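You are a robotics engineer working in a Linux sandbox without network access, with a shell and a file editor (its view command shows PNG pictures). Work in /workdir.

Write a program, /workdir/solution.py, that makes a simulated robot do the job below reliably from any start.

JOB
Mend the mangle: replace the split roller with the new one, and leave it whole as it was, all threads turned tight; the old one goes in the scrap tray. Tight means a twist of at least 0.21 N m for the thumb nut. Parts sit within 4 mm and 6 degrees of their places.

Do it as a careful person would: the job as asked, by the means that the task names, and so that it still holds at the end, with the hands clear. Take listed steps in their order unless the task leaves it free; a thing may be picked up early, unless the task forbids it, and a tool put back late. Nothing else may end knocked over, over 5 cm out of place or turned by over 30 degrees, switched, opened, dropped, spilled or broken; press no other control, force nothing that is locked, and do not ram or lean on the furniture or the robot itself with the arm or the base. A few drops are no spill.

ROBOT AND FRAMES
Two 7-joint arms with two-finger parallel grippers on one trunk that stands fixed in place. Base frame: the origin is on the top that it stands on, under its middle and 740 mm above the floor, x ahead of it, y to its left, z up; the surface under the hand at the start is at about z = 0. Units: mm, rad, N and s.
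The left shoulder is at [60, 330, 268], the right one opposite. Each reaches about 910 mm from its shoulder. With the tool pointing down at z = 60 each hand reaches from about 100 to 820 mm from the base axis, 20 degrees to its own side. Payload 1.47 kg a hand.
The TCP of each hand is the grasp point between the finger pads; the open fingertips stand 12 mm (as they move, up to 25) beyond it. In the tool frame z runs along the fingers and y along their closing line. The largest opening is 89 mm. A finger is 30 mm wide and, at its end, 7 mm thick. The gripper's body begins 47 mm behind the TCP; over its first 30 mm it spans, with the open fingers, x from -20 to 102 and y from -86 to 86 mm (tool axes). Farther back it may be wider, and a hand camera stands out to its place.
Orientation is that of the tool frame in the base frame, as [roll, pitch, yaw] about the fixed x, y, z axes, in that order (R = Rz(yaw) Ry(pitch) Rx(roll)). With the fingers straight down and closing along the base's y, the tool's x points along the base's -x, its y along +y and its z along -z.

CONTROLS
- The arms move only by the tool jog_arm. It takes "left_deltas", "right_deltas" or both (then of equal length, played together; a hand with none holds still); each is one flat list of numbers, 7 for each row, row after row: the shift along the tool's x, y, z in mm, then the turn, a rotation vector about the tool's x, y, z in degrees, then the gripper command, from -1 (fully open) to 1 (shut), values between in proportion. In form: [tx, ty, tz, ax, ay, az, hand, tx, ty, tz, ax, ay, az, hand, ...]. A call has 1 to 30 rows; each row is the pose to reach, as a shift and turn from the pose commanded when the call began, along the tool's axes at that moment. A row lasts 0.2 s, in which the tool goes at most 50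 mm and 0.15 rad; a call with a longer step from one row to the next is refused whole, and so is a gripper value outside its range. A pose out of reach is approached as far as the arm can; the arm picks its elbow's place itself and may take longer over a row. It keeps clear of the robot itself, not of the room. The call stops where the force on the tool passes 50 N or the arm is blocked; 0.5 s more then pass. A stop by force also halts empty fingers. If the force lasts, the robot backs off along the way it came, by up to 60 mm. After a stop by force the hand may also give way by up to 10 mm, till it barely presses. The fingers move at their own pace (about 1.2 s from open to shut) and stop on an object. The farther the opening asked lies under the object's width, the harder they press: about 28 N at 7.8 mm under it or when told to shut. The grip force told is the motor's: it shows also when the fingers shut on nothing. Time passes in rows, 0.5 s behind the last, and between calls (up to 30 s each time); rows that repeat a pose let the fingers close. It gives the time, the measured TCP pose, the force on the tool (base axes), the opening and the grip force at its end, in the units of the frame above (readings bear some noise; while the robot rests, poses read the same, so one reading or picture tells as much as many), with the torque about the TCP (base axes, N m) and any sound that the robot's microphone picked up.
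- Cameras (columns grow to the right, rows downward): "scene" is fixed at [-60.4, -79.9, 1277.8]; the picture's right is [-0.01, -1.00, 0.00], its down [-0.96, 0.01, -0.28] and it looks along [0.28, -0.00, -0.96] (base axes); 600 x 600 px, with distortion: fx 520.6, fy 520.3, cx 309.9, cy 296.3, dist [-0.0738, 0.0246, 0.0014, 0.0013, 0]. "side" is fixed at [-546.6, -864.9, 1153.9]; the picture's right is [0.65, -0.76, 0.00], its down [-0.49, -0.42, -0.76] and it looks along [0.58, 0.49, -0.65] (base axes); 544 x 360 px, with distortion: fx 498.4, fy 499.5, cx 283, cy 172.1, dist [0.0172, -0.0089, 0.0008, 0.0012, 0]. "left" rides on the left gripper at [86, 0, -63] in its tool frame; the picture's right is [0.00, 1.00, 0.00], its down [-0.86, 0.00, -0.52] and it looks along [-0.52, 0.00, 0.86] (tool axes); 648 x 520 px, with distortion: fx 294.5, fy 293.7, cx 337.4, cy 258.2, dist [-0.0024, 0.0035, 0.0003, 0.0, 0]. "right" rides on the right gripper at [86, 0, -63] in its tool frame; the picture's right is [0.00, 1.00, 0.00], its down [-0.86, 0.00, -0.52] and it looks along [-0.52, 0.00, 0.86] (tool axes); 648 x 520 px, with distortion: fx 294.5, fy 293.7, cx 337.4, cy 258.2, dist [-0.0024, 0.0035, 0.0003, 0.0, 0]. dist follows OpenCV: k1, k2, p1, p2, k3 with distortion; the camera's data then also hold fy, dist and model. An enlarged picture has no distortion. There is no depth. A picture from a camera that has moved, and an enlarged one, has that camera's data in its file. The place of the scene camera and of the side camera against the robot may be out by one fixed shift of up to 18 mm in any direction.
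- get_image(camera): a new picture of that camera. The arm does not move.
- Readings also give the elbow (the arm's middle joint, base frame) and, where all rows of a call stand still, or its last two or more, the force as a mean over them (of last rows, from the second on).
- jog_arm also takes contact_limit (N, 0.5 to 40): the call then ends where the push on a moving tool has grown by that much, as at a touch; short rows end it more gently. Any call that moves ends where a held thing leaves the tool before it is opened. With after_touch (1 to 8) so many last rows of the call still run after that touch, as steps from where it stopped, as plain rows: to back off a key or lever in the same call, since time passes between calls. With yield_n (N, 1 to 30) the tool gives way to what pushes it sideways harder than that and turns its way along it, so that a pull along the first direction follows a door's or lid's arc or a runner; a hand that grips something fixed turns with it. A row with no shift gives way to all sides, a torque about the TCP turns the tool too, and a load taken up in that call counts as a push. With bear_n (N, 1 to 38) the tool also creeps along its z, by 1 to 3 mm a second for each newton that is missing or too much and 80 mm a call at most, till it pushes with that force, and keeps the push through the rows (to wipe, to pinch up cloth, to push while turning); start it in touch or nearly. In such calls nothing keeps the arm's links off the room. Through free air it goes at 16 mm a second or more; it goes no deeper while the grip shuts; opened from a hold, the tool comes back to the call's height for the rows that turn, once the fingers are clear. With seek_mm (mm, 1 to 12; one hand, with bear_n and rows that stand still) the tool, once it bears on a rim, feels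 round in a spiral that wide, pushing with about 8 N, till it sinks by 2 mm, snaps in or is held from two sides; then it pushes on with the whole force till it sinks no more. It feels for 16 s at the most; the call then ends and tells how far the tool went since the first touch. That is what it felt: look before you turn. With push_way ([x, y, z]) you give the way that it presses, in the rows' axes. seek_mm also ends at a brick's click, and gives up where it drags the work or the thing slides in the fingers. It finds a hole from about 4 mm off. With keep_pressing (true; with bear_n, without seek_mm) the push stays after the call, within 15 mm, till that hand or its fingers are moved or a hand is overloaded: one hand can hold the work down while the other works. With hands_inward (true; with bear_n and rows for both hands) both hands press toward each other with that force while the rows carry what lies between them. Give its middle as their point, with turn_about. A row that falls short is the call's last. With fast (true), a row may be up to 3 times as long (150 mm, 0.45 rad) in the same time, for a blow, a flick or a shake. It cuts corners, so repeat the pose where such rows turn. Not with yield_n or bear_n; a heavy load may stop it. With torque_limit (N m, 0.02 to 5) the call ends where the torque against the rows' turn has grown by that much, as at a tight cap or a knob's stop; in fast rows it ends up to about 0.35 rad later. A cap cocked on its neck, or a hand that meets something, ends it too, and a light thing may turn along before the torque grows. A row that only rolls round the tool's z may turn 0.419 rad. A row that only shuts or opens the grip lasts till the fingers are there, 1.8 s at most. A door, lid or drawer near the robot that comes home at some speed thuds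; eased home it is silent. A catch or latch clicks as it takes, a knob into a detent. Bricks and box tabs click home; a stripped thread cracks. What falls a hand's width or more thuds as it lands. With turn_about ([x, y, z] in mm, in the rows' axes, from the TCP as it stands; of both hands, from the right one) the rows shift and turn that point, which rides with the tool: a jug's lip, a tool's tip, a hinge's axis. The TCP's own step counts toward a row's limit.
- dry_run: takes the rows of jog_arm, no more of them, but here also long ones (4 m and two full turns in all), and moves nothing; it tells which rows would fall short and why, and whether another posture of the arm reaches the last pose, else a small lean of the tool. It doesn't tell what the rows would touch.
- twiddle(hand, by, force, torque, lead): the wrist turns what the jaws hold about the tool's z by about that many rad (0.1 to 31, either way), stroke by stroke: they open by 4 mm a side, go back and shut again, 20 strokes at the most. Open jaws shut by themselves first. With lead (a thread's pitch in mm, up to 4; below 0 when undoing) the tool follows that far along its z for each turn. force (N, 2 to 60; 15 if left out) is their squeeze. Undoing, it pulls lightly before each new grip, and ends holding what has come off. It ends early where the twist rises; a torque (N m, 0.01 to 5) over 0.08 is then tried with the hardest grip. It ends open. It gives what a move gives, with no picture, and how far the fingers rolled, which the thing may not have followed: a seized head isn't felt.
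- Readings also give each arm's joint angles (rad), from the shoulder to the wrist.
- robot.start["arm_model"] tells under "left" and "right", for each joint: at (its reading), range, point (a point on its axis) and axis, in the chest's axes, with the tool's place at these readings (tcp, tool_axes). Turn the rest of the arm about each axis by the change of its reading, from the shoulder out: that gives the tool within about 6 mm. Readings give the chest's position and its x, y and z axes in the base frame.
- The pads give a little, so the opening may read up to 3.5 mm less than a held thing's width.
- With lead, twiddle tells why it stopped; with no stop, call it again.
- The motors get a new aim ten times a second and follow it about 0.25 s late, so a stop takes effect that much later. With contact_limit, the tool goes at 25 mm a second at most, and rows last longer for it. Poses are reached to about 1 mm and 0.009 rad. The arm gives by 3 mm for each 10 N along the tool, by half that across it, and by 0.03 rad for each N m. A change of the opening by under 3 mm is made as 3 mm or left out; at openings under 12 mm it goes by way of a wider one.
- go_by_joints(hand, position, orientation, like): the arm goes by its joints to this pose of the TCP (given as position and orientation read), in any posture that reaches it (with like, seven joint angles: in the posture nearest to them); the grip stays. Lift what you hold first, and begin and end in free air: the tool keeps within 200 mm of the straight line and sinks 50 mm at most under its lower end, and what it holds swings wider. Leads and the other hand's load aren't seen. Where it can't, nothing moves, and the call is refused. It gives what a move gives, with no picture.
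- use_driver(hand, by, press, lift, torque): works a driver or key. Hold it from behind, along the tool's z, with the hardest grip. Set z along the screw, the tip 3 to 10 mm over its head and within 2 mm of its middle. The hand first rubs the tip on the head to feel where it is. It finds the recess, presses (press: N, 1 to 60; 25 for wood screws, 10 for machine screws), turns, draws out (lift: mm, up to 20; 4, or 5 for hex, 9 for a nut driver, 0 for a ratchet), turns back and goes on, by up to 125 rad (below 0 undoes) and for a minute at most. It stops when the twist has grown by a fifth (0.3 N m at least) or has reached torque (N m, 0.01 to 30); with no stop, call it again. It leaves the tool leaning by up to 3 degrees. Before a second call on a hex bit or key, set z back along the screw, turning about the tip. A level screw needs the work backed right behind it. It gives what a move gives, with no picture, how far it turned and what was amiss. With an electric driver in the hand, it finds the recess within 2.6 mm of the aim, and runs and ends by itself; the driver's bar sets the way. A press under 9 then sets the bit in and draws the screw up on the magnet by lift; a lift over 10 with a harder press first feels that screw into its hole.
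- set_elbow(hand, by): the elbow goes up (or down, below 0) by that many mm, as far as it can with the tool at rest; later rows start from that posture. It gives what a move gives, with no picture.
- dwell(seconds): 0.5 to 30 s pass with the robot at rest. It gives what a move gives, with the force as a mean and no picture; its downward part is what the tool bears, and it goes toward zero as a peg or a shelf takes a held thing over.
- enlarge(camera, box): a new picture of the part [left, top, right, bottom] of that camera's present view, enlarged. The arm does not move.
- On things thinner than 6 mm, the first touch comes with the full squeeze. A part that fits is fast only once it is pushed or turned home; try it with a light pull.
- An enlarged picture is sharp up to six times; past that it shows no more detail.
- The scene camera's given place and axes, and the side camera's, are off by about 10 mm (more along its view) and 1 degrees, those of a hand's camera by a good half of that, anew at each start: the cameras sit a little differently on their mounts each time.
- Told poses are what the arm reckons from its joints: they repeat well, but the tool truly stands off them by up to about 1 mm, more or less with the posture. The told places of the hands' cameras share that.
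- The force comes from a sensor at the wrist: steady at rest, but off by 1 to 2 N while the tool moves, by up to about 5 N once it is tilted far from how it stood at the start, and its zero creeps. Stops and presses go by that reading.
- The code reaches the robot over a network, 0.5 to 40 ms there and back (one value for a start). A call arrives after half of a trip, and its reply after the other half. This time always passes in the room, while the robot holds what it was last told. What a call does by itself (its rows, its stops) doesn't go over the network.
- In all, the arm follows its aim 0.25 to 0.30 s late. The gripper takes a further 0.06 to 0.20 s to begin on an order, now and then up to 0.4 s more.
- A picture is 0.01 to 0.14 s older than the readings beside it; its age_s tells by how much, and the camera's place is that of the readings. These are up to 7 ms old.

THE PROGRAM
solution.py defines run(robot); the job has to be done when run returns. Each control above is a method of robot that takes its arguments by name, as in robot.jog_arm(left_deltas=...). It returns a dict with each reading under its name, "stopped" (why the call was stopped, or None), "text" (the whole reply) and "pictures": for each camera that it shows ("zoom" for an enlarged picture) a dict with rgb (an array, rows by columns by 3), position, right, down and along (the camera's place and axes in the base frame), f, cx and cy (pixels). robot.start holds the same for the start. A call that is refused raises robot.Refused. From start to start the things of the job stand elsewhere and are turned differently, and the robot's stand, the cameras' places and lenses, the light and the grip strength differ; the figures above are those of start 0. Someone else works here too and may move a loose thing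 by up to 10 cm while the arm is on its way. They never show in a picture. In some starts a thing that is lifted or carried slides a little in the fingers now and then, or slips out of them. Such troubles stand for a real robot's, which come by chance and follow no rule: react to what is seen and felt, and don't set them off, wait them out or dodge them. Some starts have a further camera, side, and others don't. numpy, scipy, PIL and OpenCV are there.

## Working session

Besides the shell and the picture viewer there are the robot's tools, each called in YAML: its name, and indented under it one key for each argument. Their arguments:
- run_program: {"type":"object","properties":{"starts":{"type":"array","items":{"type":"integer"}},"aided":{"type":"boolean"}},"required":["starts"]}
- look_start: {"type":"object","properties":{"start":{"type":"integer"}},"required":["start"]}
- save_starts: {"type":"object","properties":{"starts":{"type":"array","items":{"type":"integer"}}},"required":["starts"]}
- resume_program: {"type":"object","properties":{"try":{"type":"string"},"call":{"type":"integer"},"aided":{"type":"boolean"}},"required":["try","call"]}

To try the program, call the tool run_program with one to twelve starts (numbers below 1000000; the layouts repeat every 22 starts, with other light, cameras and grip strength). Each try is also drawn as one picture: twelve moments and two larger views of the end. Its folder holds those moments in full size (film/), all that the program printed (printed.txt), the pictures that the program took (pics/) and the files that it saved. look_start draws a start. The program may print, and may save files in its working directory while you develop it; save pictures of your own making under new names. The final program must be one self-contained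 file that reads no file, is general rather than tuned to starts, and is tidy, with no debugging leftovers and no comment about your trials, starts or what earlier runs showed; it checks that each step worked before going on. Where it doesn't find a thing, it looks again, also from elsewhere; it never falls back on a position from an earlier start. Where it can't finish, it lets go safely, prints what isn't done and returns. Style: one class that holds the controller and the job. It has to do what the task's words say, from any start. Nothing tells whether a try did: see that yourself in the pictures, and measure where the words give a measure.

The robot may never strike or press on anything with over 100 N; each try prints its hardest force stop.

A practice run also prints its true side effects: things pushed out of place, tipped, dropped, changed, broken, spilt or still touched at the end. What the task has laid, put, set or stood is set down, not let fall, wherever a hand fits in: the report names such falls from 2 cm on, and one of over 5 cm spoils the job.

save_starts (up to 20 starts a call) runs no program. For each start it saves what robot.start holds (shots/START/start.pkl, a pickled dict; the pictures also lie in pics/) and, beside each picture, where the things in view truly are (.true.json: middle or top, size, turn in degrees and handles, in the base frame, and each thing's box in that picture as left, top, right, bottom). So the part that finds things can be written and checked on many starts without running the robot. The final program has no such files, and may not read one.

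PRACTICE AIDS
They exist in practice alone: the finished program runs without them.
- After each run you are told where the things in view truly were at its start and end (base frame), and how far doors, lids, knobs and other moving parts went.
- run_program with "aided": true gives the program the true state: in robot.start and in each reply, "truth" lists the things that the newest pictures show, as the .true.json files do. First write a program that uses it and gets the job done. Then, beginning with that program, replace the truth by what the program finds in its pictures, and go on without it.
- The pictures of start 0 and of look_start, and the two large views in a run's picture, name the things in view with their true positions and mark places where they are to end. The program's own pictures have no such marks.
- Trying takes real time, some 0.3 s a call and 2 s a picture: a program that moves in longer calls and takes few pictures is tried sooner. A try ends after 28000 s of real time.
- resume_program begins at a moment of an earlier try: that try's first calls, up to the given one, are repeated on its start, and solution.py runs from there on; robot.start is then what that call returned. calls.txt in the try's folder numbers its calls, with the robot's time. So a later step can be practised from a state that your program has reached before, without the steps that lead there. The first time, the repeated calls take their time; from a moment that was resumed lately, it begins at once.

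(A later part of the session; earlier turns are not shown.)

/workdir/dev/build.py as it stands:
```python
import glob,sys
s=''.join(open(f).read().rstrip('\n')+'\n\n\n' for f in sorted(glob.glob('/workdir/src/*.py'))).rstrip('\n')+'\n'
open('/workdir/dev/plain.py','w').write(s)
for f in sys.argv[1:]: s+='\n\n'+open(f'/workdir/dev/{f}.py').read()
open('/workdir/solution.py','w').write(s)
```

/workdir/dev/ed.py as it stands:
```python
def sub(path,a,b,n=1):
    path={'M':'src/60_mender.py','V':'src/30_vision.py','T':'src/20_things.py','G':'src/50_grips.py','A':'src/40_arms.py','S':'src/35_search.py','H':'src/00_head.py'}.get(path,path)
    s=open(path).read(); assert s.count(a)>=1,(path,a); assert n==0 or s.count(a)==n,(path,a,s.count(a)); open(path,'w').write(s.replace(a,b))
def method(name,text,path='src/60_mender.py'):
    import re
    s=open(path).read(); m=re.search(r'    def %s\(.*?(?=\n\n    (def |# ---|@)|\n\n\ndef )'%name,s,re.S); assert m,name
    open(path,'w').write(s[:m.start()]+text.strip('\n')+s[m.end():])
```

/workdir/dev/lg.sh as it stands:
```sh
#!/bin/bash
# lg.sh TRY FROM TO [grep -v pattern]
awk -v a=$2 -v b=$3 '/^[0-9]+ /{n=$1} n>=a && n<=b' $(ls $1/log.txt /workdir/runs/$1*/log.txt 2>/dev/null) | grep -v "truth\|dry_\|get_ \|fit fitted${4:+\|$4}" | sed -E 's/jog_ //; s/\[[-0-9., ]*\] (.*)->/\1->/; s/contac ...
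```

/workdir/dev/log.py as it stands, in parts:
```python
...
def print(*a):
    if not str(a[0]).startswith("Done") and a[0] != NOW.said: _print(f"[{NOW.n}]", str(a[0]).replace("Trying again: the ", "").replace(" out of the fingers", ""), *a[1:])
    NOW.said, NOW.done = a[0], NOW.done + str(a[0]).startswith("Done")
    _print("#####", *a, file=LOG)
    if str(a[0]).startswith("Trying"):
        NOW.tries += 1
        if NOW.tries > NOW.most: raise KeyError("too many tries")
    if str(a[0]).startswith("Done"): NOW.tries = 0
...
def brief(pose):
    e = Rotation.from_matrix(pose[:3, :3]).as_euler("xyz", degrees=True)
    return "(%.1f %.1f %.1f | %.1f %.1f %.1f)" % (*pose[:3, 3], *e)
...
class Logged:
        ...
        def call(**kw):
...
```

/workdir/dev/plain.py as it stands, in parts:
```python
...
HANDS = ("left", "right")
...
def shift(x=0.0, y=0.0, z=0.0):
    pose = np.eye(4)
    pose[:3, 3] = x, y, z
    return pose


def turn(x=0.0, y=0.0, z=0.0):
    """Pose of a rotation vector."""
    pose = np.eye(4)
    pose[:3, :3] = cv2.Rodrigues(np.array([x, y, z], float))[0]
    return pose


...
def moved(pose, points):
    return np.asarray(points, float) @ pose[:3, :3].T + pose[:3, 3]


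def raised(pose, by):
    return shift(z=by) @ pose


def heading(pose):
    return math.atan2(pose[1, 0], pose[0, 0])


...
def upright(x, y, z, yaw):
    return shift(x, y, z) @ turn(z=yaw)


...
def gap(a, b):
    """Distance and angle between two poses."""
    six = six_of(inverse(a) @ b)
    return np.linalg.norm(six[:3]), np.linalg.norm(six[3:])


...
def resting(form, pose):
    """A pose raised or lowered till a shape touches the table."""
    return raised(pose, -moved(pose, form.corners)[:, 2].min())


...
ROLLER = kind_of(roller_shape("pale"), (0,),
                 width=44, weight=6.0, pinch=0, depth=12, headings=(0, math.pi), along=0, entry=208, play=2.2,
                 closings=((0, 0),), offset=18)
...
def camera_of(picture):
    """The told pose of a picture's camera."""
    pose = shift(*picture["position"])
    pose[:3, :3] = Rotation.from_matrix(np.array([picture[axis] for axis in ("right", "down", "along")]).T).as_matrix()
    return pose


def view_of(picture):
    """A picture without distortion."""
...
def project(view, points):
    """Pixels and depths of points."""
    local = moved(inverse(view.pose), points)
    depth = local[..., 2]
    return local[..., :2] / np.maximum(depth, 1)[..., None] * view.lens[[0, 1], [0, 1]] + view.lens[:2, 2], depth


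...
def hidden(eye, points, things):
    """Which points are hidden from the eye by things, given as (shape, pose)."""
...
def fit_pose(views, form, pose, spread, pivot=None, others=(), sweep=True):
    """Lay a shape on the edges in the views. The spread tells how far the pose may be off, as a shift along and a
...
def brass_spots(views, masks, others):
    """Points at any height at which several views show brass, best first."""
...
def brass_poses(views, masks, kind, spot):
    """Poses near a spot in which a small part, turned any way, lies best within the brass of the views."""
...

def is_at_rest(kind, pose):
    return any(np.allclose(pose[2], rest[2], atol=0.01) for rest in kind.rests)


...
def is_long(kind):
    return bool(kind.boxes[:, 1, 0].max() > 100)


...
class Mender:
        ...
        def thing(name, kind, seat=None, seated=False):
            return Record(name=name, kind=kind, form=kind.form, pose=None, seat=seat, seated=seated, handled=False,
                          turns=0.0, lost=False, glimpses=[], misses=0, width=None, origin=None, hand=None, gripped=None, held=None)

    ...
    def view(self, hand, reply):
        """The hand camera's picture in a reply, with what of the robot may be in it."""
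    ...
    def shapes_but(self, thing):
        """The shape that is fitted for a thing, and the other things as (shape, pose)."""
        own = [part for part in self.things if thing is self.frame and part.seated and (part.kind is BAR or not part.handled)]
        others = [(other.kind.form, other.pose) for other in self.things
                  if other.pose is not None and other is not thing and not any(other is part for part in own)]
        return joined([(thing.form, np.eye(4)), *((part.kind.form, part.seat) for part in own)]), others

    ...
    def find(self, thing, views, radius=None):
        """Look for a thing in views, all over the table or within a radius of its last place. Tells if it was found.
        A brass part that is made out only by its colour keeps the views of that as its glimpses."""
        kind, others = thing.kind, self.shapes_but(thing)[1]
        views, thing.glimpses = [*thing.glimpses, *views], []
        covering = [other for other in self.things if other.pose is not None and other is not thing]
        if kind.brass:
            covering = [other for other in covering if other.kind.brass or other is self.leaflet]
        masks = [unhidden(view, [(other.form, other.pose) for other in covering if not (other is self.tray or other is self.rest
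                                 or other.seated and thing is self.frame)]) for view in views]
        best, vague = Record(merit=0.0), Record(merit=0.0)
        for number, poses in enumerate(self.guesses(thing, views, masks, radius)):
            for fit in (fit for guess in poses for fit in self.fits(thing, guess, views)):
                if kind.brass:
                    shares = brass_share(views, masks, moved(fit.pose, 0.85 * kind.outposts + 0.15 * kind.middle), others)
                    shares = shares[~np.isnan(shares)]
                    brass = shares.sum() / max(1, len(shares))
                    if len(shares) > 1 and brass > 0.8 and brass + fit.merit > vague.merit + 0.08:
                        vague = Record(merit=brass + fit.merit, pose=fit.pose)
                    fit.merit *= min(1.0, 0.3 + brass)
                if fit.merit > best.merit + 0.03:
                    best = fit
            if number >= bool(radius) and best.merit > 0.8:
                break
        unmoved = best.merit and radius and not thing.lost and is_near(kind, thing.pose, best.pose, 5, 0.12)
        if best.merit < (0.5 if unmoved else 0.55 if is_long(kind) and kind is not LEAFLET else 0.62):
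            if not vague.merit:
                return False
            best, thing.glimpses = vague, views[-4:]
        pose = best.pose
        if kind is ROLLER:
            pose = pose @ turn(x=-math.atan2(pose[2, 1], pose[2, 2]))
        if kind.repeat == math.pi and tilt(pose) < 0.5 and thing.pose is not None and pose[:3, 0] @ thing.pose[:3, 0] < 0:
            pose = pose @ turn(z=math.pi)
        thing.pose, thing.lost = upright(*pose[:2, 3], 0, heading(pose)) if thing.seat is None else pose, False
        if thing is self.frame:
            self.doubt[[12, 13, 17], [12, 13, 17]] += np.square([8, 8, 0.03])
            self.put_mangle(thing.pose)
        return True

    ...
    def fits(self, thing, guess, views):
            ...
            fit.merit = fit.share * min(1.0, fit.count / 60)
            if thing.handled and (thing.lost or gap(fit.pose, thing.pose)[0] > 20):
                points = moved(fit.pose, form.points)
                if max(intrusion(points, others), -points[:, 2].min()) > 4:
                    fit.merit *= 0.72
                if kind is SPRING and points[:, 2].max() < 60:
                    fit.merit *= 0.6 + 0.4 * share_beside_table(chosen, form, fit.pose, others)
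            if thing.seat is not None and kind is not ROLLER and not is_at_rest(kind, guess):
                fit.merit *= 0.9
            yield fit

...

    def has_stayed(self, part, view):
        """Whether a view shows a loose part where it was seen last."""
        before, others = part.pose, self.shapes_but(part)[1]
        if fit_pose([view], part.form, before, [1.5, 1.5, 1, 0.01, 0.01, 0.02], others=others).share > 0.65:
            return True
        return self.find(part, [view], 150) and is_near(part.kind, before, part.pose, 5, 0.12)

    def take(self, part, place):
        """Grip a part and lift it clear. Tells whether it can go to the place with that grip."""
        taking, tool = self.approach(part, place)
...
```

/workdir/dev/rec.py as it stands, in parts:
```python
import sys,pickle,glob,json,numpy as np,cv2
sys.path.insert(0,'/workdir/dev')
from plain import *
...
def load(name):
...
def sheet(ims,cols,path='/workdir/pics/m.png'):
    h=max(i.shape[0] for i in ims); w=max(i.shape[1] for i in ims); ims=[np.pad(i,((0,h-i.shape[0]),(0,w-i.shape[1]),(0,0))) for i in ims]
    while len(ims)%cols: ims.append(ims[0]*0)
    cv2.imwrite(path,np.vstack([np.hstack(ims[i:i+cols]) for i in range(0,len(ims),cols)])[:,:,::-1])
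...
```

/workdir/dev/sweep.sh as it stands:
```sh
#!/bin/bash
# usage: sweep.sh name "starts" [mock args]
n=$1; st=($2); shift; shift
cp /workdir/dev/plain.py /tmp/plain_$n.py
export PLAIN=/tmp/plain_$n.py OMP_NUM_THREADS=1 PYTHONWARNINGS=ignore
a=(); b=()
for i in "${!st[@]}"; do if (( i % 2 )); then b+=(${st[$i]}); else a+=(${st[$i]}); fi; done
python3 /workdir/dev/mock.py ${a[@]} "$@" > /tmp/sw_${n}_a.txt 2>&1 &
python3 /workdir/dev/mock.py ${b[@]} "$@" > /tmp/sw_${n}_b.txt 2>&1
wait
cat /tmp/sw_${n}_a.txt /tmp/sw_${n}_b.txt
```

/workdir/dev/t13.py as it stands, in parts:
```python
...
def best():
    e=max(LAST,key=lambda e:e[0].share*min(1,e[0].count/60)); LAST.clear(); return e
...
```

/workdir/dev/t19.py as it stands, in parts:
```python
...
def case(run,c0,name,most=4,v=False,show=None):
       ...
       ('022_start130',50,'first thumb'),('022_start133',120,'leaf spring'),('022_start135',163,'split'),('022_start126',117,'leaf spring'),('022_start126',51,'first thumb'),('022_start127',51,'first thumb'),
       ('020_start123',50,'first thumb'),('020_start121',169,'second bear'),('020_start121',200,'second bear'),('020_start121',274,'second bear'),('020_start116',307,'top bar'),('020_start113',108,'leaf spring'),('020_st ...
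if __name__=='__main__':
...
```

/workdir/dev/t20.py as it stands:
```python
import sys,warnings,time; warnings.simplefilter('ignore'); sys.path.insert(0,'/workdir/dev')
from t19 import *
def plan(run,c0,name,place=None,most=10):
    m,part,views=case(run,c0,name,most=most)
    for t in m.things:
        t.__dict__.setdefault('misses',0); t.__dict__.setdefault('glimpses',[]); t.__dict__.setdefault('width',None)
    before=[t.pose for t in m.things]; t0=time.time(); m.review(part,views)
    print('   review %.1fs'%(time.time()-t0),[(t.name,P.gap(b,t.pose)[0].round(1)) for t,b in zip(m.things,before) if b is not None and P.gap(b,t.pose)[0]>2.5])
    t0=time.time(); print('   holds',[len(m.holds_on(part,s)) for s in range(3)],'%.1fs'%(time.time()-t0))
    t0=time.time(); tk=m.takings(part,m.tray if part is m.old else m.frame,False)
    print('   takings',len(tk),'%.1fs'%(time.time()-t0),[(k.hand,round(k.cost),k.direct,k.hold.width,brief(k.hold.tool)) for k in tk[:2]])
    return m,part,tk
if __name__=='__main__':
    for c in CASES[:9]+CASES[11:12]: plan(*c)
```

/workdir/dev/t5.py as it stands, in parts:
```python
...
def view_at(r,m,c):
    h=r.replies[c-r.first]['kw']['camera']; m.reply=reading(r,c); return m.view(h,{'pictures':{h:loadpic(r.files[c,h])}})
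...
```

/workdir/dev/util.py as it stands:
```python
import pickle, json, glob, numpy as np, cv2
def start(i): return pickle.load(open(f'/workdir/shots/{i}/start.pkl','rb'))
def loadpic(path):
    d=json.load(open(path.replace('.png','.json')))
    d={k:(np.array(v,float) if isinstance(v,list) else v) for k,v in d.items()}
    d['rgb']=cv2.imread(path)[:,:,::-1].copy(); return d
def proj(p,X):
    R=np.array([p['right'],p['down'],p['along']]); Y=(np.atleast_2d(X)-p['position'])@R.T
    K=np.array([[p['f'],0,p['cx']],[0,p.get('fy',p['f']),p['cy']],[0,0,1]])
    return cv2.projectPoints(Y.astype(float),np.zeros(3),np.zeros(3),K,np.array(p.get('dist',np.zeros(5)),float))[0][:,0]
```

resume_program:
  try: "022_start127"
  call: 136
  aided: true

```text
start 127: the program ran to its end; ended at 375 s after 57 calls; force stops 0; side effects: none; picture: runs/029_start127/film.png
truly, at the start (base frame, mm): mangle frame middle [180.0, 107.0, 117.0], turned -103.0 degrees; crank roller middle [173.0, 76.0, 64.0], turned -103.0 degrees; new roller middle [300.0, -300.0, 34.0], turned 0.0 degrees; bearing block middle [207.0, 224.0, 160.0], turned 77.0 degrees; bearing block middle [152.0, -11.0, 160.0], turned -103.0 degrees; leaf spring middle [180.0, 107.0, 190.0], turned -103.0 degrees; top bar middle [180.0, 107.0, 210.0], turned -103.0 degrees; thumb nut middle [186.0, 228.0, 227.0], turned -103.0 degrees; thumb nut middle [173.0, -15.0, 227.0], turned -103.0 degrees; split roller middle [180.0, 107.0, 129.0], turned -103.0 degrees; scrap top [317.0, 445.0, 4.0], turned -97.0 degrees
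truly, at the end (base frame, mm): mangle frame middle [180.0, 107.0, 117.0], turned -103.0 degrees; crank roller middle [173.0, 76.0, 64.0], turned -103.0 degrees; new roller middle [300.0, -300.0, 34.0], turned 0.0 degrees; bearing block middle [207.0, 223.0, 160.0], turned 77.0 degrees; bearing block middle [152.0, -11.0, 160.0], turned -103.0 degrees; leaf spring middle [401.0, 59.0, 11.0], turned -73.0 degrees; top bar middle [472.0, 132.0, 8.0], turned -73.0 degrees; thumb nut middle [97.0, 241.0, 9.0], turned 123.0 degrees; thumb nut middle [352.0, -36.0, 9.0], turned 154.0 degrees; split roller middle [180.0, 107.0, 129.0], turned -103.0 degrees; scrap top [317.0, 445.0, 4.0], turned -97.0 degrees
[148] first bearing block isn't between the fingers.
[190] OK first bearing block
[192] cpu 22 t 374.9
```

resume_program:
  try: "022_start130"
  call: 51
  aided: true

```text
start 130: the program ran to its end; ended at 240 s after 94 calls; force stops 0; side effects: none; picture: runs/030_start130/film.png
truly, at the start (base frame, mm): mangle frame middle [185.0, 13.0, 117.0], turned -98.0 degrees; crank roller middle [181.0, -18.0, 64.0], turned -98.0 degrees; new roller middle [300.0, -400.0, 34.0], turned 0.0 degrees; bearing block middle [201.0, 132.0, 160.0], turned 82.0 degrees; bearing block middle [169.0, -106.0, 160.0], turned -98.0 degrees; top bar middle [185.0, 13.0, 210.0], turned -98.0 degrees; thumb nut middle [180.0, 135.0, 227.0], turned -98.0 degrees; thumb nut middle [190.0, -109.0, 227.0], turned -98.0 degrees; split roller middle [185.0, 13.0, 129.0], turned -98.0 degrees; scrap top [312.0, 276.0, 4.0], turned -100.0 degrees
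truly, at the end (base frame, mm): mangle frame middle [185.0, 13.0, 117.0], turned -98.0 degrees; crank roller middle [181.0, -18.0, 64.0], turned -98.0 degrees; new roller middle [300.0, -400.0, 34.0], turned 0.0 degrees; bearing block middle [201.0, 132.0, 160.0], turned 82.0 degrees; bearing block middle [169.0, -106.0, 160.0], turned -98.0 degrees; leaf spring middle [185.0, 13.0, 190.0], turned -98.0 degrees; top bar middle [185.0, 13.0, 210.0], turned -98.0 degrees; thumb nut middle [224.0, 116.0, 227.0], turned -28.0 degrees; thumb nut middle [190.0, -109.0, 227.0], turned -98.0 degrees; split roller middle [185.0, 13.0, 129.0], turned -98.0 degrees; scrap top [312.0, 276.0, 4.0], turned -100.0 degrees; scrap tray middle [312.0, 276.0, 15.0], turned -100.0 degrees
[82] first thumb nut isn't between the fingers.
[144] ABORT KeyError: 'too many tries'
[144] cpu 43 t 239.5
```

resume_program:
  try: "022_start129"
  call: 316
  aided: true

```text
start 129: the program ran to its end; ended at 533 s after 26 calls; force stops 0; side effects: none; picture: runs/031_start129/film.png
truly, at the start (base frame, mm): mangle frame middle [192.0, -105.0, 117.0], turned -71.0 degrees; crank roller middle [202.0, -135.0, 64.0], turned -71.0 degrees; new roller middle [300.0, -500.0, 34.0], turned 0.0 degrees; bearing block middle [154.0, 9.0, 160.0], turned 109.0 degrees; bearing block middle [231.0, -219.0, 160.0], turned -71.0 degrees; top bar middle [192.0, -105.0, 210.0], turned -71.0 degrees; thumb nut middle [134.0, 2.0, 227.0], turned -71.0 degrees; thumb nut middle [250.0, -213.0, 227.0], turned -71.0 degrees; split roller middle [192.0, -105.0, 129.0], turned -71.0 degrees; scrap top [310.0, 217.0, 4.0], turned -101.0 degrees
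truly, at the end (base frame, mm): mangle frame middle [192.0, -105.0, 117.0], turned -72.0 degrees; crank roller middle [202.0, -135.0, 64.0], turned -72.0 degrees; new roller middle [193.0, -105.0, 129.0], turned 109.0 degrees; bearing block middle [155.0, 9.0, 160.0], turned 109.0 degrees; bearing block middle [231.0, -220.0, 160.0], turned -71.0 degrees; leaf spring middle [192.0, -105.0, 190.0], turned -71.0 degrees; top bar middle [193.0, -104.0, 210.0], turned -71.0 degrees; thumb nut middle [353.0, 60.0, 9.0], turned -64.0 degrees; thumb nut middle [425.0, -180.0, 9.0], turned -53.0 degrees; split roller middle [311.0, 216.0, 26.0], turned -11.0 degrees; scrap top [310.0, 217.0, 4.0], turned -101.0 degrees
[334] OK top bar
[336] cpu 4 t 532.6
```

resume_program:
  try: "022_start126"
  call: 208
  aided: true

```text
start 126: the program ran to its end; ended at 445 s after 31 calls; force stops 0; side effects: none; picture: runs/032_start126/film.png
truly, at the start (base frame, mm): mangle frame middle [482.0, -114.0, 117.0], turned 15.0 degrees; crank roller middle [512.0, -106.0, 64.0], turned 15.0 degrees; new roller middle [850.0, 50.0, 34.0], turned 90.0 degrees; bearing block middle [366.0, -144.0, 160.0], turned -165.0 degrees; bearing block middle [599.0, -84.0, 160.0], turned 15.0 degrees; leaf spring middle [482.0, -114.0, 190.0], turned 15.0 degrees; top bar middle [482.0, -114.0, 210.0], turned 15.0 degrees; thumb nut middle [371.0, -164.0, 227.0], turned 15.0 degrees; thumb nut middle [593.0, -64.0, 227.0], turned 15.0 degrees; split roller middle [482.0, -114.0, 129.0], turned 15.0 degrees; scrap top [143.0, 45.0, 4.0], turned -5.0 degrees
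truly, at the end (base frame, mm): mangle frame middle [482.0, -114.0, 117.0], turned 15.0 degrees; crank roller middle [512.0, -106.0, 64.0], turned 15.0 degrees; new roller middle [482.0, -115.0, 129.0], turned 15.0 degrees; bearing block middle [495.0, -301.0, 26.0], turned 135.0 degrees; bearing block middle [593.0, -277.0, 26.0], turned 15.0 degrees; leaf spring middle [452.0, 310.0, 8.0], turned -16.0 degrees; top bar middle [424.0, 204.0, 8.0], turned -15.0 degrees; thumb nut middle [351.0, 60.0, 9.0], turned 65.0 degrees; thumb nut middle [468.0, 52.0, 9.0], turned 87.0 degrees; split roller middle [142.0, 46.0, 26.0], turned 85.0 degrees; scrap top [143.0, 46.0, 4.0], turned -5.0 degrees
[235] OK new roller
[237] cpu 6 t 445.1
```

```bash
cd /workdir; W=200 dev/lg.sh 030_start130 60 95 "measure_m\|mangle (\|look_at\|back_off" | head -24; echo;  W=200 dev/lg.sh 029_start127 140 160 "measure_m\|mangle (\|look_at\|back_off" | head -30
```

```text
60 t135 L go_b go>change_posture -> [419.5,-35.2,369.5] (-0.0 0.1 -60.1) F[-0.1,-0.2,-0.1] T[0.02,-0.01,0.01] w42.4 
 find first thumb nut False 260 [56,63] was (341.6 100.4 0.0 | 0.0 0.0 88.9) shares [0.0]
 find first thumb nut False 260 [56,63,66] was (341.6 100.4 0.0 | 0.0 0.0 88.9) shares [0.49,0.47,0.0]
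 find first thumb nut False None [63,66,69] was (341.6 100.4 0.0 | 0.0 0.0 88.9) shares [0.49,0.38,0.36]
 find first thumb nut True None [66,69,72] (228.3 109.4 222.3 | 35.8 -33.3 -111.0) was (341.6 100.4 0.0 | 0.0 0.0 88.9) shares [0.82,0.81,0.8]
74 t158 L approach>go 10r -> [211.2,109.2,330.6] (-8.5 1.6 113.6) F[-0.2,-0.1,0.0] T[0.01,-0.03,0.0] w39.1 
 find first thumb nut True 150 [75] (226.9 110.5 222.8 | 24.5 -27.3 -107.1) was (228.3 109.4 222.3 | 35.8 -33.3 -111.0) shares [0.71,0.0]
77 t164 L approach>go 3r -> [214.3,114.0,332.2] (-5.1 5.8 110.1) F[-0.2,-0.2,-0.2] T[0.02,-0.05,0.0] w39.1 
 find first thumb nut True 150 [78] (229.0 107.5 222.8 | 24.6 -26.8 -106.7) was (226.9 110.5 222.8 | 24.5 -27.3 -107.1) shares [0.56,0.51,0.46]
80 t165 L take>move 2r -> [220.0,111.6,289.7] (-5.7 5.2 110.6) F[-0.1,-0.1,0.0] T[0.01,-0.01,0.01] w39.1 
81 t168 L take>move 8r {'cl': 5} -> [223.4,113.1,253.3] (-5.7 5.3 110.6) F[-0.4,-0.1,-0.1] T[0.01,-0.06,0.0] w39.1 
 fit has_stayed NUT [82] (226.7 111.7 220.7 | 24.8 -27.0 -106.6) moved [-3.94 -3.28 1.05] [ 0.26 -0.12 0.13] share 0.57 n 69
 find first thumb nut False 150 [82] was (229.0 107.5 222.8 | 24.6 -26.8 -106.7) shares [0.77,0.62,0.32]
##### Trying again: the first thumb nut isn't between the fingers.
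87 t175 L approach>go 3r -> [216.3,110.4,332.2] (-5.7 5.3 110.6) F[-0.4,-0.1,-0.1] T[-0.01,-0.06,0.0] w39.1 
 find first thumb nut False 150 [88] was (229.0 107.5 222.8 | 24.6 -26.8 -106.7) shares [0.62,0.39,0.31]
 find first thumb nut True 260 [91] (226.3 107.0 220.2 | 29.6 -39.2 -117.0) was (229.0 107.5 222.8 | 24.6 -26.8 -106.7) shares [1.0,0.71,0.52]
93 t183 L approach>go 6r -> [223.1,113.4,329.7] (-0.9 2.8 103.9) F[-0.2,-0.1,0.0] T[0.01,-0.03,-0.01] w39.1 
 find first thumb nut False 150 [94] was (226.3 107.0 220.2 | 29.6 -39.2 -117.0) shares [0.65,0.0]

 find first bearing block True 260 [141] (434.1 266.3 14.6 | -87.7 90.0 0.0) was (543.9 323.7 0.0 | 0.0 0.0 136.8) shares [0.91,0.58,0.57]
 find scrap tray True 150 [141] (315.2 444.9 0.0 | 0.0 0.0 -7.2) was (318.1 445.5 0.0 | 0.0 0.0 -7.2) shares [0.94,0.72,0.71]
 find top bar True 150 [141] (472.1 131.4 -0.0 | -0.0 -0.0 106.7) was (472.0 132.0 0.0 | 0.0 0.0 106.9) shares [0.92]
 find leaf spring True 150 [141] (399.0 57.4 0.0 | -0.0 -0.0 106.3) was (400.0 60.0 0.0 | 0.0 0.0 106.9) shares [0.83,0.37]
143 t306 L approach>go 11r -> [436.6,316.2,108.9] (-0.2 -44.9 -92.1) F[-0.6,0.4,-0.1] T[0.03,-0.02,0.11] w40.8 
 find first bearing block True 150 [144] (434.8 265.9 14.6 | -87.9 90.0 0.0) was (434.1 266.3 14.6 | -87.7 90.0 0.0) shares [0.65,0.62,0.61]
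146 t308 L take>move 2r -> [436.4,315.4,75.1] (-0.2 -44.9 -92.1) F[-0.4,0.6,0.1] T[0.02,0.0,0.1] w40.8 
147 t311 L take>move 10r {'cl': 5} -> [436.5,315.0,29.2] (-0.2 -44.9 -92.1) F[-0.4,0.3,0.2] T[0.07,0.0,0.09] w40.8 
 fit has_stayed BLOCK [148] (434.4 267.1 14.0 | 178.1 89.7 -94.8) moved [0.63 0.4 1.24] [0.76 0.33 0.01] share 0.59 n 147
 find first bearing block False 150 [148] was (434.8 265.9 14.6 | -87.9 90.0 0.0) shares [0.57,0.53,0.36]
##### Trying again: the first bearing block isn't between the fingers.
153 t320 L approach>go 3r -> [437.0,315.5,108.6] (-0.0 -44.8 -92.1) F[-0.4,0.4,0.0] T[0.05,0.0,0.07] w40.8 
 find first bearing block True 150 [154] (434.3 267.4 14.6 | -87.0 90.0 0.0) was (434.8 265.9 14.6 | -87.9 90.0 0.0) shares [0.72,0.7,0.49]
156 t322 L take>move 2r -> [437.2,315.9,74.3] (-0.2 -45.0 -92.6) F[-0.2,0.3,0.2] T[0.08,0.02,0.08] w40.8 
157 t325 L take>move 10r {'cl': 5} -> [437.1,316.2,28.7] (-0.2 -45.0 -92.6) F[-0.4,0.4,0.3] T[0.08,0.0,0.09] w40.8 
 fit has_stayed BLOCK [158] (434.3 267.0 14.1 | 154.3 89.8 -118.8) moved [ 0.51 -0.03 -0.37] [0.1 0.16 0.08] share 0.58 n 149
 find first bearing block True 150 [158] (434.3 267.1 14.6 | -86.9 90.0 0.0) was (434.3 267.4 14.6 | -87.0 90.0 0.0) shares [0.6,0.55,0.32]
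159 t328 cpu1.6 L take>grip 1r -> [437.1,316.4,28.9] (-0.2 -45.0 -92.6) F[-0.54,0.44,0.33] T[0.06,0.0,0.09] w30.0 
160 t329 L rise>move 4r -> [436.3,315.9,88.7] (-0.2 -44.9 -92.6) F[-0.5,0.3,-1.2] T[0.08,0.0,0.09] w30.0 
```

```bash
cd /workdir && python3 dev/rec.py 030_start130 3 4 72:NUT+ 75:NUT+ 78:NUT+ 82:NUT+ 88:NUT+ 91:NUT+ && python3 -c "
import cv2; print(cv2.imread('/workdir/pics/m.png').shape)"
```

```text
(3120, 7776, 3)
```

View /workdir/pics/m.png

```text
read_image /workdir/pics/m.png failed: ret.returncode=1, ret.stderr=b'convert: the picture is 7776x3120 pixels; each side may be at most 4096\n'
```

```bash
cd /workdir && cat > dev/crop.py <<'E'
"""crop.py RUN X,Y,Z RADIUS_MM call... : crops round a world point, with the best fit of that call drawn"""
import sys; sys.path.insert(0,'/workdir/dev')
from rec import *
r=load(sys.argv[1]); p=np.array(eval(sys.argv[2]),float); R=float(sys.argv[3]); ims=[]; S=220
for c in map(int,sys.argv[4:]):
    (cc,h),=[k for k in r.files if k[0]==c]; v=view_of(loadpic(r.files[cc,h]))
    fs=[(f,w) for f in r.fits for w in f['views'] if w[0]==c]
    v.pose=fs[0][1][2] if fs else camera_of(loadpic(r.files[cc,h])); q,d=project(v,p); k=S/2/(R*v.lens[0,0]/d)
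    M=np.array([[k,0,S/2-k*q[0]],[0,k,S/2-k*q[1]]]); im=cv2.warpAffine(v.rgb,M,(S,S),flags=cv2.INTER_CUBIC)
    near=[(f,w) for f,w in fs if f['n']==c and np.linalg.norm(f['pose'][:3,3]-p)<R and f['name'] not in('FRAME','TRAY')]
    if near:
        f,w=max(near,key=lambda x:x[0]['share'])
        for x in w[3][w[4]]: cv2.circle(im,tuple(int(t) for t in np.rint((M@(*x,1))*16)),10,(255,0,0),-1,cv2.LINE_AA,4)
        cv2.putText(im,'%.2f'%f['share'],(60,14),0,0.5,(0,0,255),1)
    cv2.putText(im,str(c),(3,14),0,0.5,(0,0,255),1); ims.append(im)
sheet(ims,4)
E
python3 dev/crop.py 030_start130 224,116,226 50 66 69 72 75 78 82 88 91
```

```text
(no output)
```

View /workdir/pics/m.png

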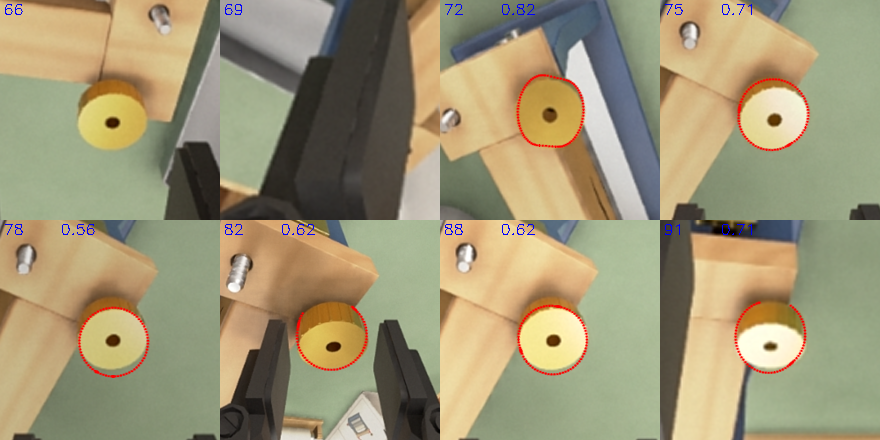

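```bash
cd /workdir && cat > /tmp/e9.py <<'E'
import sys; sys.path.insert(0,'dev')
from ed import *
sub('S','''def is_at_rest(kind, pose):''','''def levelled(kind, pose):
    """A part's pose turned about its middle till it lies as in the nearest of its rests."""
    up = max((rest[2, :3] for rest in kind.rests), key=lambda up: up @ pose[2, :3])
    angle = math.acos(min(1.0, up @ pose[2, :3]))
    return pose @ shift(*kind.middle) @ turn(*np.cross(up, pose[2, :3]) / np.sinc(angle / math.pi)) @ shift(*-kind.middle)


def is_at_rest(kind, pose):''')
sub('M','''        if kind.brass:
            for spot in brass_spots(views, masks, others):
                chosen = [index for index, view in enumerate(views) if not hidden(view.pose[:3, 3], spot[None], others)[0]]
                yield brass_poses([views[index] for index in chosen], [masks[index] for index in chosen], kind, spot)
        elif thing.seat is not None and thing.handled:
            yield [raised(pose, 10) for poses in lying for pose in poses]
            over =''','''        if thing.handled:
            yield [raised(pose, 10 if is_long(kind) else 3) for poses in lying for pose in poses[:2]]
        if kind.brass:
            for spot in brass_spots(views, masks, others):
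                chosen = [index for index, view in enumerate(views) if not hidden(view.pose[:3, 3], spot[None], others)[0]]
                poses = brass_poses([views[index] for index in chosen], [masks[index] for index in chosen], kind, spot)
                yield [levelled(kind, pose) for pose in poses[:6]] + poses
        elif thing.handled:
            over =''')
sub('M','''                fit.merit *= 0.9
''','''                fit.merit *= 0.93 if gap(fit.pose, levelled(kind, fit.pose))[1] < 0.12 else 0.87
''')
method('has_stayed','''
    def has_stayed(self, part, view):
        """Whether a view shows a loose part where it was seen last."""
        before, others = part.pose, self.shapes_but(part)[1]
        share = fit_pose([view], part.form, before, [1.5, 1.5, 1, 0.01, 0.01, 0.02], others=others).share
        if share < 0.65 and self.find(part, [view], 150):
            return gap(before @ shift(*part.kind.middle), part.pose @ shift(*part.kind.middle))[0] < 5
        return share > 0.4
''')
E
python3 /tmp/e9.py && python3 dev/build.py && sed -i "s/('020_start121',74,'second thumb')/('030_start130',50,'first thumb'),('029_start127',135,'first bear'),('024_start128',140,'first bear')/" dev/t19.py && (OMP_NUM_THREADS=1 timeout 550 python3 dev/t19.py 2>&1 | cut -c1-230| sed -E 's/rest (True|False) vague//'); cat > /tmp/q.py <<'E'
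import sys; sys.path.insert(0,'/workdir/dev')
from t20 import *
for run,name,cs in (('030_start130','first thumb',(75,78,82,88,94)),('029_start127','first bear',(144,148,154,158)),('024_start128','first bear',(160,163,179,188))):
    r=load(run); m,part,views=case(run,r.first,name,most=10)
    for c in cs:
        v=view_at(r,m,c); t=time.time(); print('  ',c,m.find(part,[v],150),brief(part.pose),moved(part.pose,part.kind.middle).round(1),'%.1fs'%(time.time()-t))
E
OMP_NUM_THREADS=1 python3 /tmp/q.py | grep '^  '
```

```text
124 161 split 1 views True (376.5 87.3 22.5 | 0.0 -0.7 93.8) mid [376.  87.  23.]  False truth ([376.0, 85.0, 22.0], -87.0) 1.5s
125 164 second bear 1 views True (336.7 -357.9 14.6 | -123.7 90.0 0.0) mid [ 322. -336.   14.]  False truth ([322.0, -337.0, 15.0], 135.0) 2.3s
127 135 first bear 2 views True (433.6 264.5 26.7 | 173.6 75.2 -100.6) mid [435. 290.  20.]  False truth ([435.0, 290.0, 20.0], -92.0) 4.7s
128 140 first bear 1 views True (371.3 178.1 14.9 | -90.0 -0.0 -134.9) mid [390. 160.  15.]  False truth ([390.0, 160.0, 15.0], -135.0) 1.0s
129 310 top bar 1 views True (268.2 -47.2 7.5 | 13.6 -0.3 110.2) mid [270. -47.  15.]  False truth ([270.0, -46.0, 17.0], -70.0) 0.9s
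130 50 first thumb 5 views True (225.2 116.4 217.2 | 1.0 -0.0 -51.6) mid [225. 116. 226.]  False truth ([224.0, 116.0, 227.0], -28.0) 2.2s
133 120 leaf spring 1 views True (427.8 140.8 7.5 | 90.0 -0.0 -99.9) mid [417. 143.   7.]  False truth ([418.0, 142.0, 8.0], -100.0) 0.5s
135 163 split 1 views True (362.9 361.9 25.8 | 0.0 1.1 -161.5) mid [363. 362.  26.]  False truth ([361.0, 360.0, 22.0], 18.0) 0.2s
126 117 leaf spring 1 views True (505.9 -7.4 8.1 | 89.7 1.1 -164.8) mid [503.   3.   8.]  False truth ([502.0, 2.0, 8.0], 15.0) 2.3s
126 51 first thumb 1 views True (466.4 54.0 0.0 | 0.0 -0.0 1.0) mid [466.  54.   9.]  False truth ([468.0, 52.0, 9.0], 87.0) 0.1s
127 51 first thumb 1 views True (94.7 238.4 2.2 | -11.7 11.7 -0.7) mid [ 96. 240.  10.]  False truth ([97.0, 241.0, 9.0], 123.0) 0.3s
123 50 first thumb 4 views True (674.3 -170.6 15.2 | -90.0 -69.3 -29.9) mid [ 679. -163.   15.]  False truth ([678.0, -161.0, 18.0], 151.0) 1.5s
121 169 second bear 2 views True (334.0 -139.6 14.4 | -116.5 -90.0 0.0) mid [ 346. -116.   14.]  False truth ([346.0, -116.0, 15.0], -116.0) 4.3s
121 200 second bear 1 views True (363.4 -545.3 14.4 | -83.5 -90.0 0.0) mid [ 360. -520.   14.]  False truth ([360.0, -520.0, 15.0], -83.0) 1.4s
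121 274 second bear 1 views True (315.2 -126.6 14.6 | -98.0 90.0 0.0) mid [ 312. -101.   14.]  False truth ([311.0, -100.0, 15.0], 98.0) 1.3s
116 307 top bar 1 views True (419.8 188.3 -0.0 | 0.0 -0.0 -10.1) mid [420. 188.   8.]  False truth ([419.0, 188.0, 8.0], -10.0) 0.1s
113 108 leaf spring 1 views True (189.3 3.3 180.8 | 178.9 1.6 81.4) mid [189.   3. 170.]  False truth ([190.0, 4.0, 170.0], -98.0) 1.8s
Traceback (most recent call last):
  File "/workdir/dev/t19.py", line 16, in <module>
    for c in CASES: case(*c,most=10)
                    ~~~~^^^^^^^^^^^^
  File "/workdir/dev/t19.py", line 4, in case
    r=load(run); keys=[k[0] for k in sorted(r.files) if k[0]>c0][:most]; m=mender_at(r,keys[0]-1); part=next(t for t in m.things if t.name.startswith(name)); views=[]
                                                                           ~~~~~~~~~^^^^^^^^^^^^^
  File "/workdir/dev/t5.py", line 5, in mender_at
    st={**r.replies[0],'pictures':{h:loadpic(f'{r.dir}/pics/000_{h}.png') for h in HANDS}}
                                     ~~~~~~~^^^^^^^^^^^^^^^^^^^^^^^^^^^^^
  File "/workdir/dev/util.py", line 4, in loadpic
    d=json.load(open(path.replace('.png','.json')))
                ~~~~^^^^^^^^^^^^^^^^^^^^^^^^^^^^^^
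FileNotFoundError: [Errno 2] No such file or directory: '/workdir/runs/030_start130/pics/000_left.json'Traceback (most recent call last):
  File "/tmp/q.py", line 4, in <module>
    r=load(run); m,part,views=case(run,r.first,name,most=10)
                              ~~~~^^^^^^^^^^^^^^^^^^^^^^^^^^
  File "/workdir/dev/t19.py", line 4, in case
    r=load(run); keys=[k[0] for k in sorted(r.files) if k[0]>c0][:most]; m=mender_at(r,keys[0]-1); part=next(t for t in m.things if t.name.startswith(name)); views=[]
                                                                           ~~~~~~~~~^^^^^^^^^^^^^
  File "/workdir/dev/t5.py", line 5, in mender_at
    st={**r.replies[0],'pictures':{h:loadpic(f'{r.dir}/pics/000_{h}.png') for h in HANDS}}
                                     ~~~~~~~^^^^^^^^^^^^^^^^^^^^^^^^^^^^^
  File "/workdir/dev/util.py", line 4, in loadpic
    d=json.load(open(path.replace('.png','.json')))
                ~~~~^^^^^^^^^^^^^^^^^^^^^^^^^^^^^^
FileNotFoundError: [Errno 2] No such file or directory: '/workdir/runs/030_start130/pics/000_left.json'
```

```bash
cd /workdir && python3 - <<'E'
import sys; sys.path.insert(0,'dev')
from ed import *
sub('dev/t5.py',"{h:loadpic(f'{r.dir}/pics/000_{h}.png') for h in HANDS}","{h:dict(position=[0,0,0],right=[1,0,0],down=[0,1,0],along=[0,0,1]) for h in HANDS}")
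E
OMP_NUM_THREADS=1 python3 /tmp/q.py | cut -c1-200
```

```text
130 50 first thumb 5 views True (224.7 116.3 218.3 | -0.6 -0.9 46.5) mid [224. 116. 227.] rest False vague False truth ([224.0, 116.0, 227.0], -28.0) 2.1s
   75 True (224.1 116.4 219.7 | -1.1 -0.3 47.1) [223.9 116.5 228.1] 0.0s
   78 True (224.1 116.4 219.4 | -1.3 0.2 47.5) [224.  116.5 227.9] 0.1s
   82 True (223.9 116.3 219.1 | 0.2 0.0 48.6) [224.  116.3 227.6] 0.1s
   88 True (223.9 116.3 219.8 | -1.0 1.1 46.7) [223.9 116.5 228.3] 0.1s
   94 True (224.1 116.5 219.9 | -0.7 0.9 44.2) [224.1 116.6 228.4] 0.0s
127 135 first bear 1 views True (434.1 266.3 14.6 | -87.7 90.0 0.0) mid [435. 292.  14.] rest True vague False truth ([435.0, 290.0, 20.0], -92.0) 1.1s
   144 True (434.5 265.1 23.0 | -179.2 75.1 -91.7) [435.6 290.1  16.2] 1.5s
   148 True (434.6 265.4 23.0 | -178.7 75.2 -91.4) [435.8 290.4  16.3] 1.5s
   154 True (434.2 265.5 23.1 | -179.1 75.2 -91.9) [435.5 290.6  16.3] 0.2s
   158 True (434.7 265.2 23.0 | -179.3 75.5 -91.8) [435.8 290.3  16.3] 0.2s
128 140 first bear 1 views True (401.9 149.9 0.0 | -0.0 0.0 48.6) mid [402. 150.  26.] rest True vague False truth ([390.0, 160.0, 15.0], -135.0) 2.3s
   160 True (370.9 178.4 14.2 | -91.2 -2.6 -135.9) [388.9 159.7  13.7] 1.7s
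   163 True (373.3 175.8 21.6 | -104.6 3.2 -132.3) [392.1 159.1  15. ] 1.7s
   179 True (372.2 179.7 12.9 | -90.9 0.5 -135.8) [390.2 161.   12.5] 1.6s
   188 True (372.0 179.9 12.4 | -91.0 0.3 -135.8) [390.1 161.2  11.9] 1.7s
```

```bash
cd /workdir && cat > /tmp/e10.py <<'E'
import sys; sys.path.insert(0,'dev')
from ed import *
sub('S','''def is_at_rest(kind, pose):''','''def is_level(kind, pose):
    return gap(pose, levelled(kind, pose))[1] < 0.1


def settled(kind, pose):
    """A measured pose made plausible: a part that all but touches the table lies on it."""
    if kind is ROLLER:
        pose = pose @ turn(x=-math.atan2(pose[2, 1], pose[2, 2]))
    if moved(pose, kind.form.corners)[:, 2].min() > 2:
        return pose
    return resting(kind.form, levelled(kind, pose) if kind.brass and is_level(kind, pose) else pose)


def is_at_rest(kind, pose):''')
sub('M','0.93 if gap(fit.pose, levelled(kind, fit.pose))[1] < 0.12 else 0.87','0.93 if is_level(kind, fit.pose) else 0.87')
sub('M','''        pose = best.pose
        if kind is ROLLER:
            pose = pose @ turn(x=-math.atan2(pose[2, 1], pose[2, 2]))
        if kind.repeat''','''        pose = upright(*best.pose[:2, 3], 0, heading(best.pose)) if thing.seat is None else settled(kind, best.pose)
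        if kind.repeat''')
sub('M','thing.pose, thing.lost = upright(*pose[:2, 3], 0, heading(pose)) if thing.seat is None else pose, False','thing.pose, thing.lost = pose, False')
E
python3 /tmp/e10.py && python3 dev/build.py && OMP_NUM_THREADS=1 python3 /tmp/q.py | cut -c1-200 | tail -10;  dev/sweep.sh A "0 1 4 6 16 13" -t 0.02 -s 3 2>&1 | cut -c1-130 | grep -v "slides\|slipped"; python3 dev/build.py log slip
```

```text
127 135 first bear 1 views True (434.1 266.3 14.6 | -87.7 90.0 0.0) mid [435. 292.  14.] rest True vague False truth ([435.0, 290.0, 20.0], -92.0) 1.3s
   144 True (434.5 265.1 27.4 | -179.2 75.1 -91.7) [435.6 290.1  20.6] 1.8s
   148 True (434.6 265.4 27.4 | -178.7 75.2 -91.4) [435.8 290.4  20.6] 1.6s
   154 True (434.2 265.6 27.4 | -179.1 75.1 -91.9) [435.5 290.6  20.6] 1.5s
   158 True (434.7 265.2 27.1 | -179.2 75.5 -91.8) [435.8 290.3  20.5] 0.1s
128 140 first bear 1 views True (401.9 149.9 0.0 | 0.0 0.0 48.6) mid [402. 150.  26.] rest True vague False truth ([390.0, 160.0, 15.0], -135.0) 2.1s
   160 True (370.9 178.4 14.9 | -90.0 0.0 -135.9) [388.9 159.7  14.9] 1.7s
   163 True (372.1 178.0 14.9 | 90.0 0.0 45.9) [390.9 160.   14.9] 1.8s
   179 True (372.1 179.7 14.9 | -90.0 0.0 -135.8) [390.1 161.   14.9] 1.7s
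   188 True (372.2 179.7 14.9 | -90.0 0.0 -135.6) [390.3 161.1  14.9] 1.7s
Still running in the background as job /tmp/bash_jobs.1000/8c25bbd1ea84 (pid 9916).
```

```bash
tail -n +11 /tmp/bash_jobs.1000/8c25bbd1ea84/stdout | grep -v "(trouble)" | cut -c1-110 | head -70
```

```text
   !! call 121 t 225 leaf spring fell 87
   !! call 265 t 419 top bar fell 116
   !! call 351 t 549 force stop
   !! call 401 t 593 sloppy grip of second thumb nut: [ 1.53 -3.41 16.02] 0.000
   !! call 401 t 595 force stop
   !! call 453 t 653 sloppy grip of second thumb nut: [ 1.9  -3.16 16.57] 0.000
   !! call 453 t 654 force stop
   !! call 478 t 675 sloppy grip of second thumb nut: [ 1.83 -3.3  16.54] 0.000
   !! call 478 t 677 force stop
== start 0: bad [] notes 12 sim 718 cpu 23 calls 518 pics 56 real 38 expo 214 high 7 J 1
   !! call 235 t 400 leaf spring fell 254
    287 Trying again: the leaf spring isn't to be seen.
    332 Trying again: the leaf spring isn't to be seen.
    377 Trying again: the leaf spring isn't to be seen.
    426 Trying again: the leaf spring isn't to be seen.
    478 Trying again: the leaf spring isn't to be seen.
    523 Trying again: the leaf spring isn't to be seen.
    568 Trying again: the leaf spring isn't to be seen.
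    617 Trying again: the leaf spring isn't to be seen.
    666 Trying again: the leaf spring isn't to be seen.
    666 Stopped: the leaf spring couldn't be brought to its place. Not done: put back the leaf spring, put bac
== start 4: bad ['first thumb nut', 'second thumb nut', 'top bar', 'leaf spring'] notes 5 sim 1493 cpu 594 cal
   !! call 83 t 184 second thumb nut fell 36
    123 Trying again: the leaf spring found no even ground.
   !! call 127 t 242 leaf spring fell 182
== start 16: bad [] notes 8 sim 668 cpu 34 calls 419 pics 63 real 53 expo 186 high 15 J 0
   !! call 78 t 170 first thumb nut fell 254
   !! call 97 t 199 left link 6 hits first thumb nut by 3.5
    97 Trying again: the fingers missed the second thumb nut.
    108 Trying again: the fingers missed the second thumb nut.
    119 Trying again: the fingers missed the second thumb nut.
    133 Trying again: the fingers missed the second thumb nut.
   !! call 149 t 274 right link 6 hits first thumb nut by 3.5
    149 Trying again: the fingers missed the second thumb nut.
    160 Trying again: the fingers missed the second thumb nut.
== start 1: bad [] notes 7 sim 748 cpu 78 calls 459 pics 72 real 98 expo 259 high 15 J 2
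   !! call 143 t 269 second bearing block fell 126
    199 Trying again: the second bearing block found no even ground.
   !! call 230 t 399 left link 6 hits second bearing block by 3.5
    230 Trying again: the fingers missed the second bearing block.
   !! call 285 t 477 second bearing block fell 138
   !! call 344 t 567 second bearing block fell 211
    400 Trying again: the second bearing block isn't to be seen.
    400 Stopped: the second bearing block couldn't be brought to its place. Not done: put back the second bear
== start 6: bad ['first thumb nut', 'second thumb nut', 'top bar', 'leaf spring', 'first bearing block', 'seco
   !! call 82 t 188 first thumb nut fell 236
   !! call 148 t 275 first bearing block fell 171
   !! call 169 t 303 first bearing block let go tilted
   !! call 170 t 304 left link 6 hits first bearing block by 3.5
   !! call 198 t 346 new fell 202
   !! call 216 t 371 new hits first thumb nut by 5.2
   !! call 217 t 372 new hits first thumb nut by 4.4
    394 Stopped: the second bearing block couldn't be brought to its place. Not done: put back the second bear
== start 13: bad ['first thumb nut', 'second thumb nut', 'top bar', 'leaf spring', 'first bearing block', 'sec
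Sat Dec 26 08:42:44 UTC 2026
```

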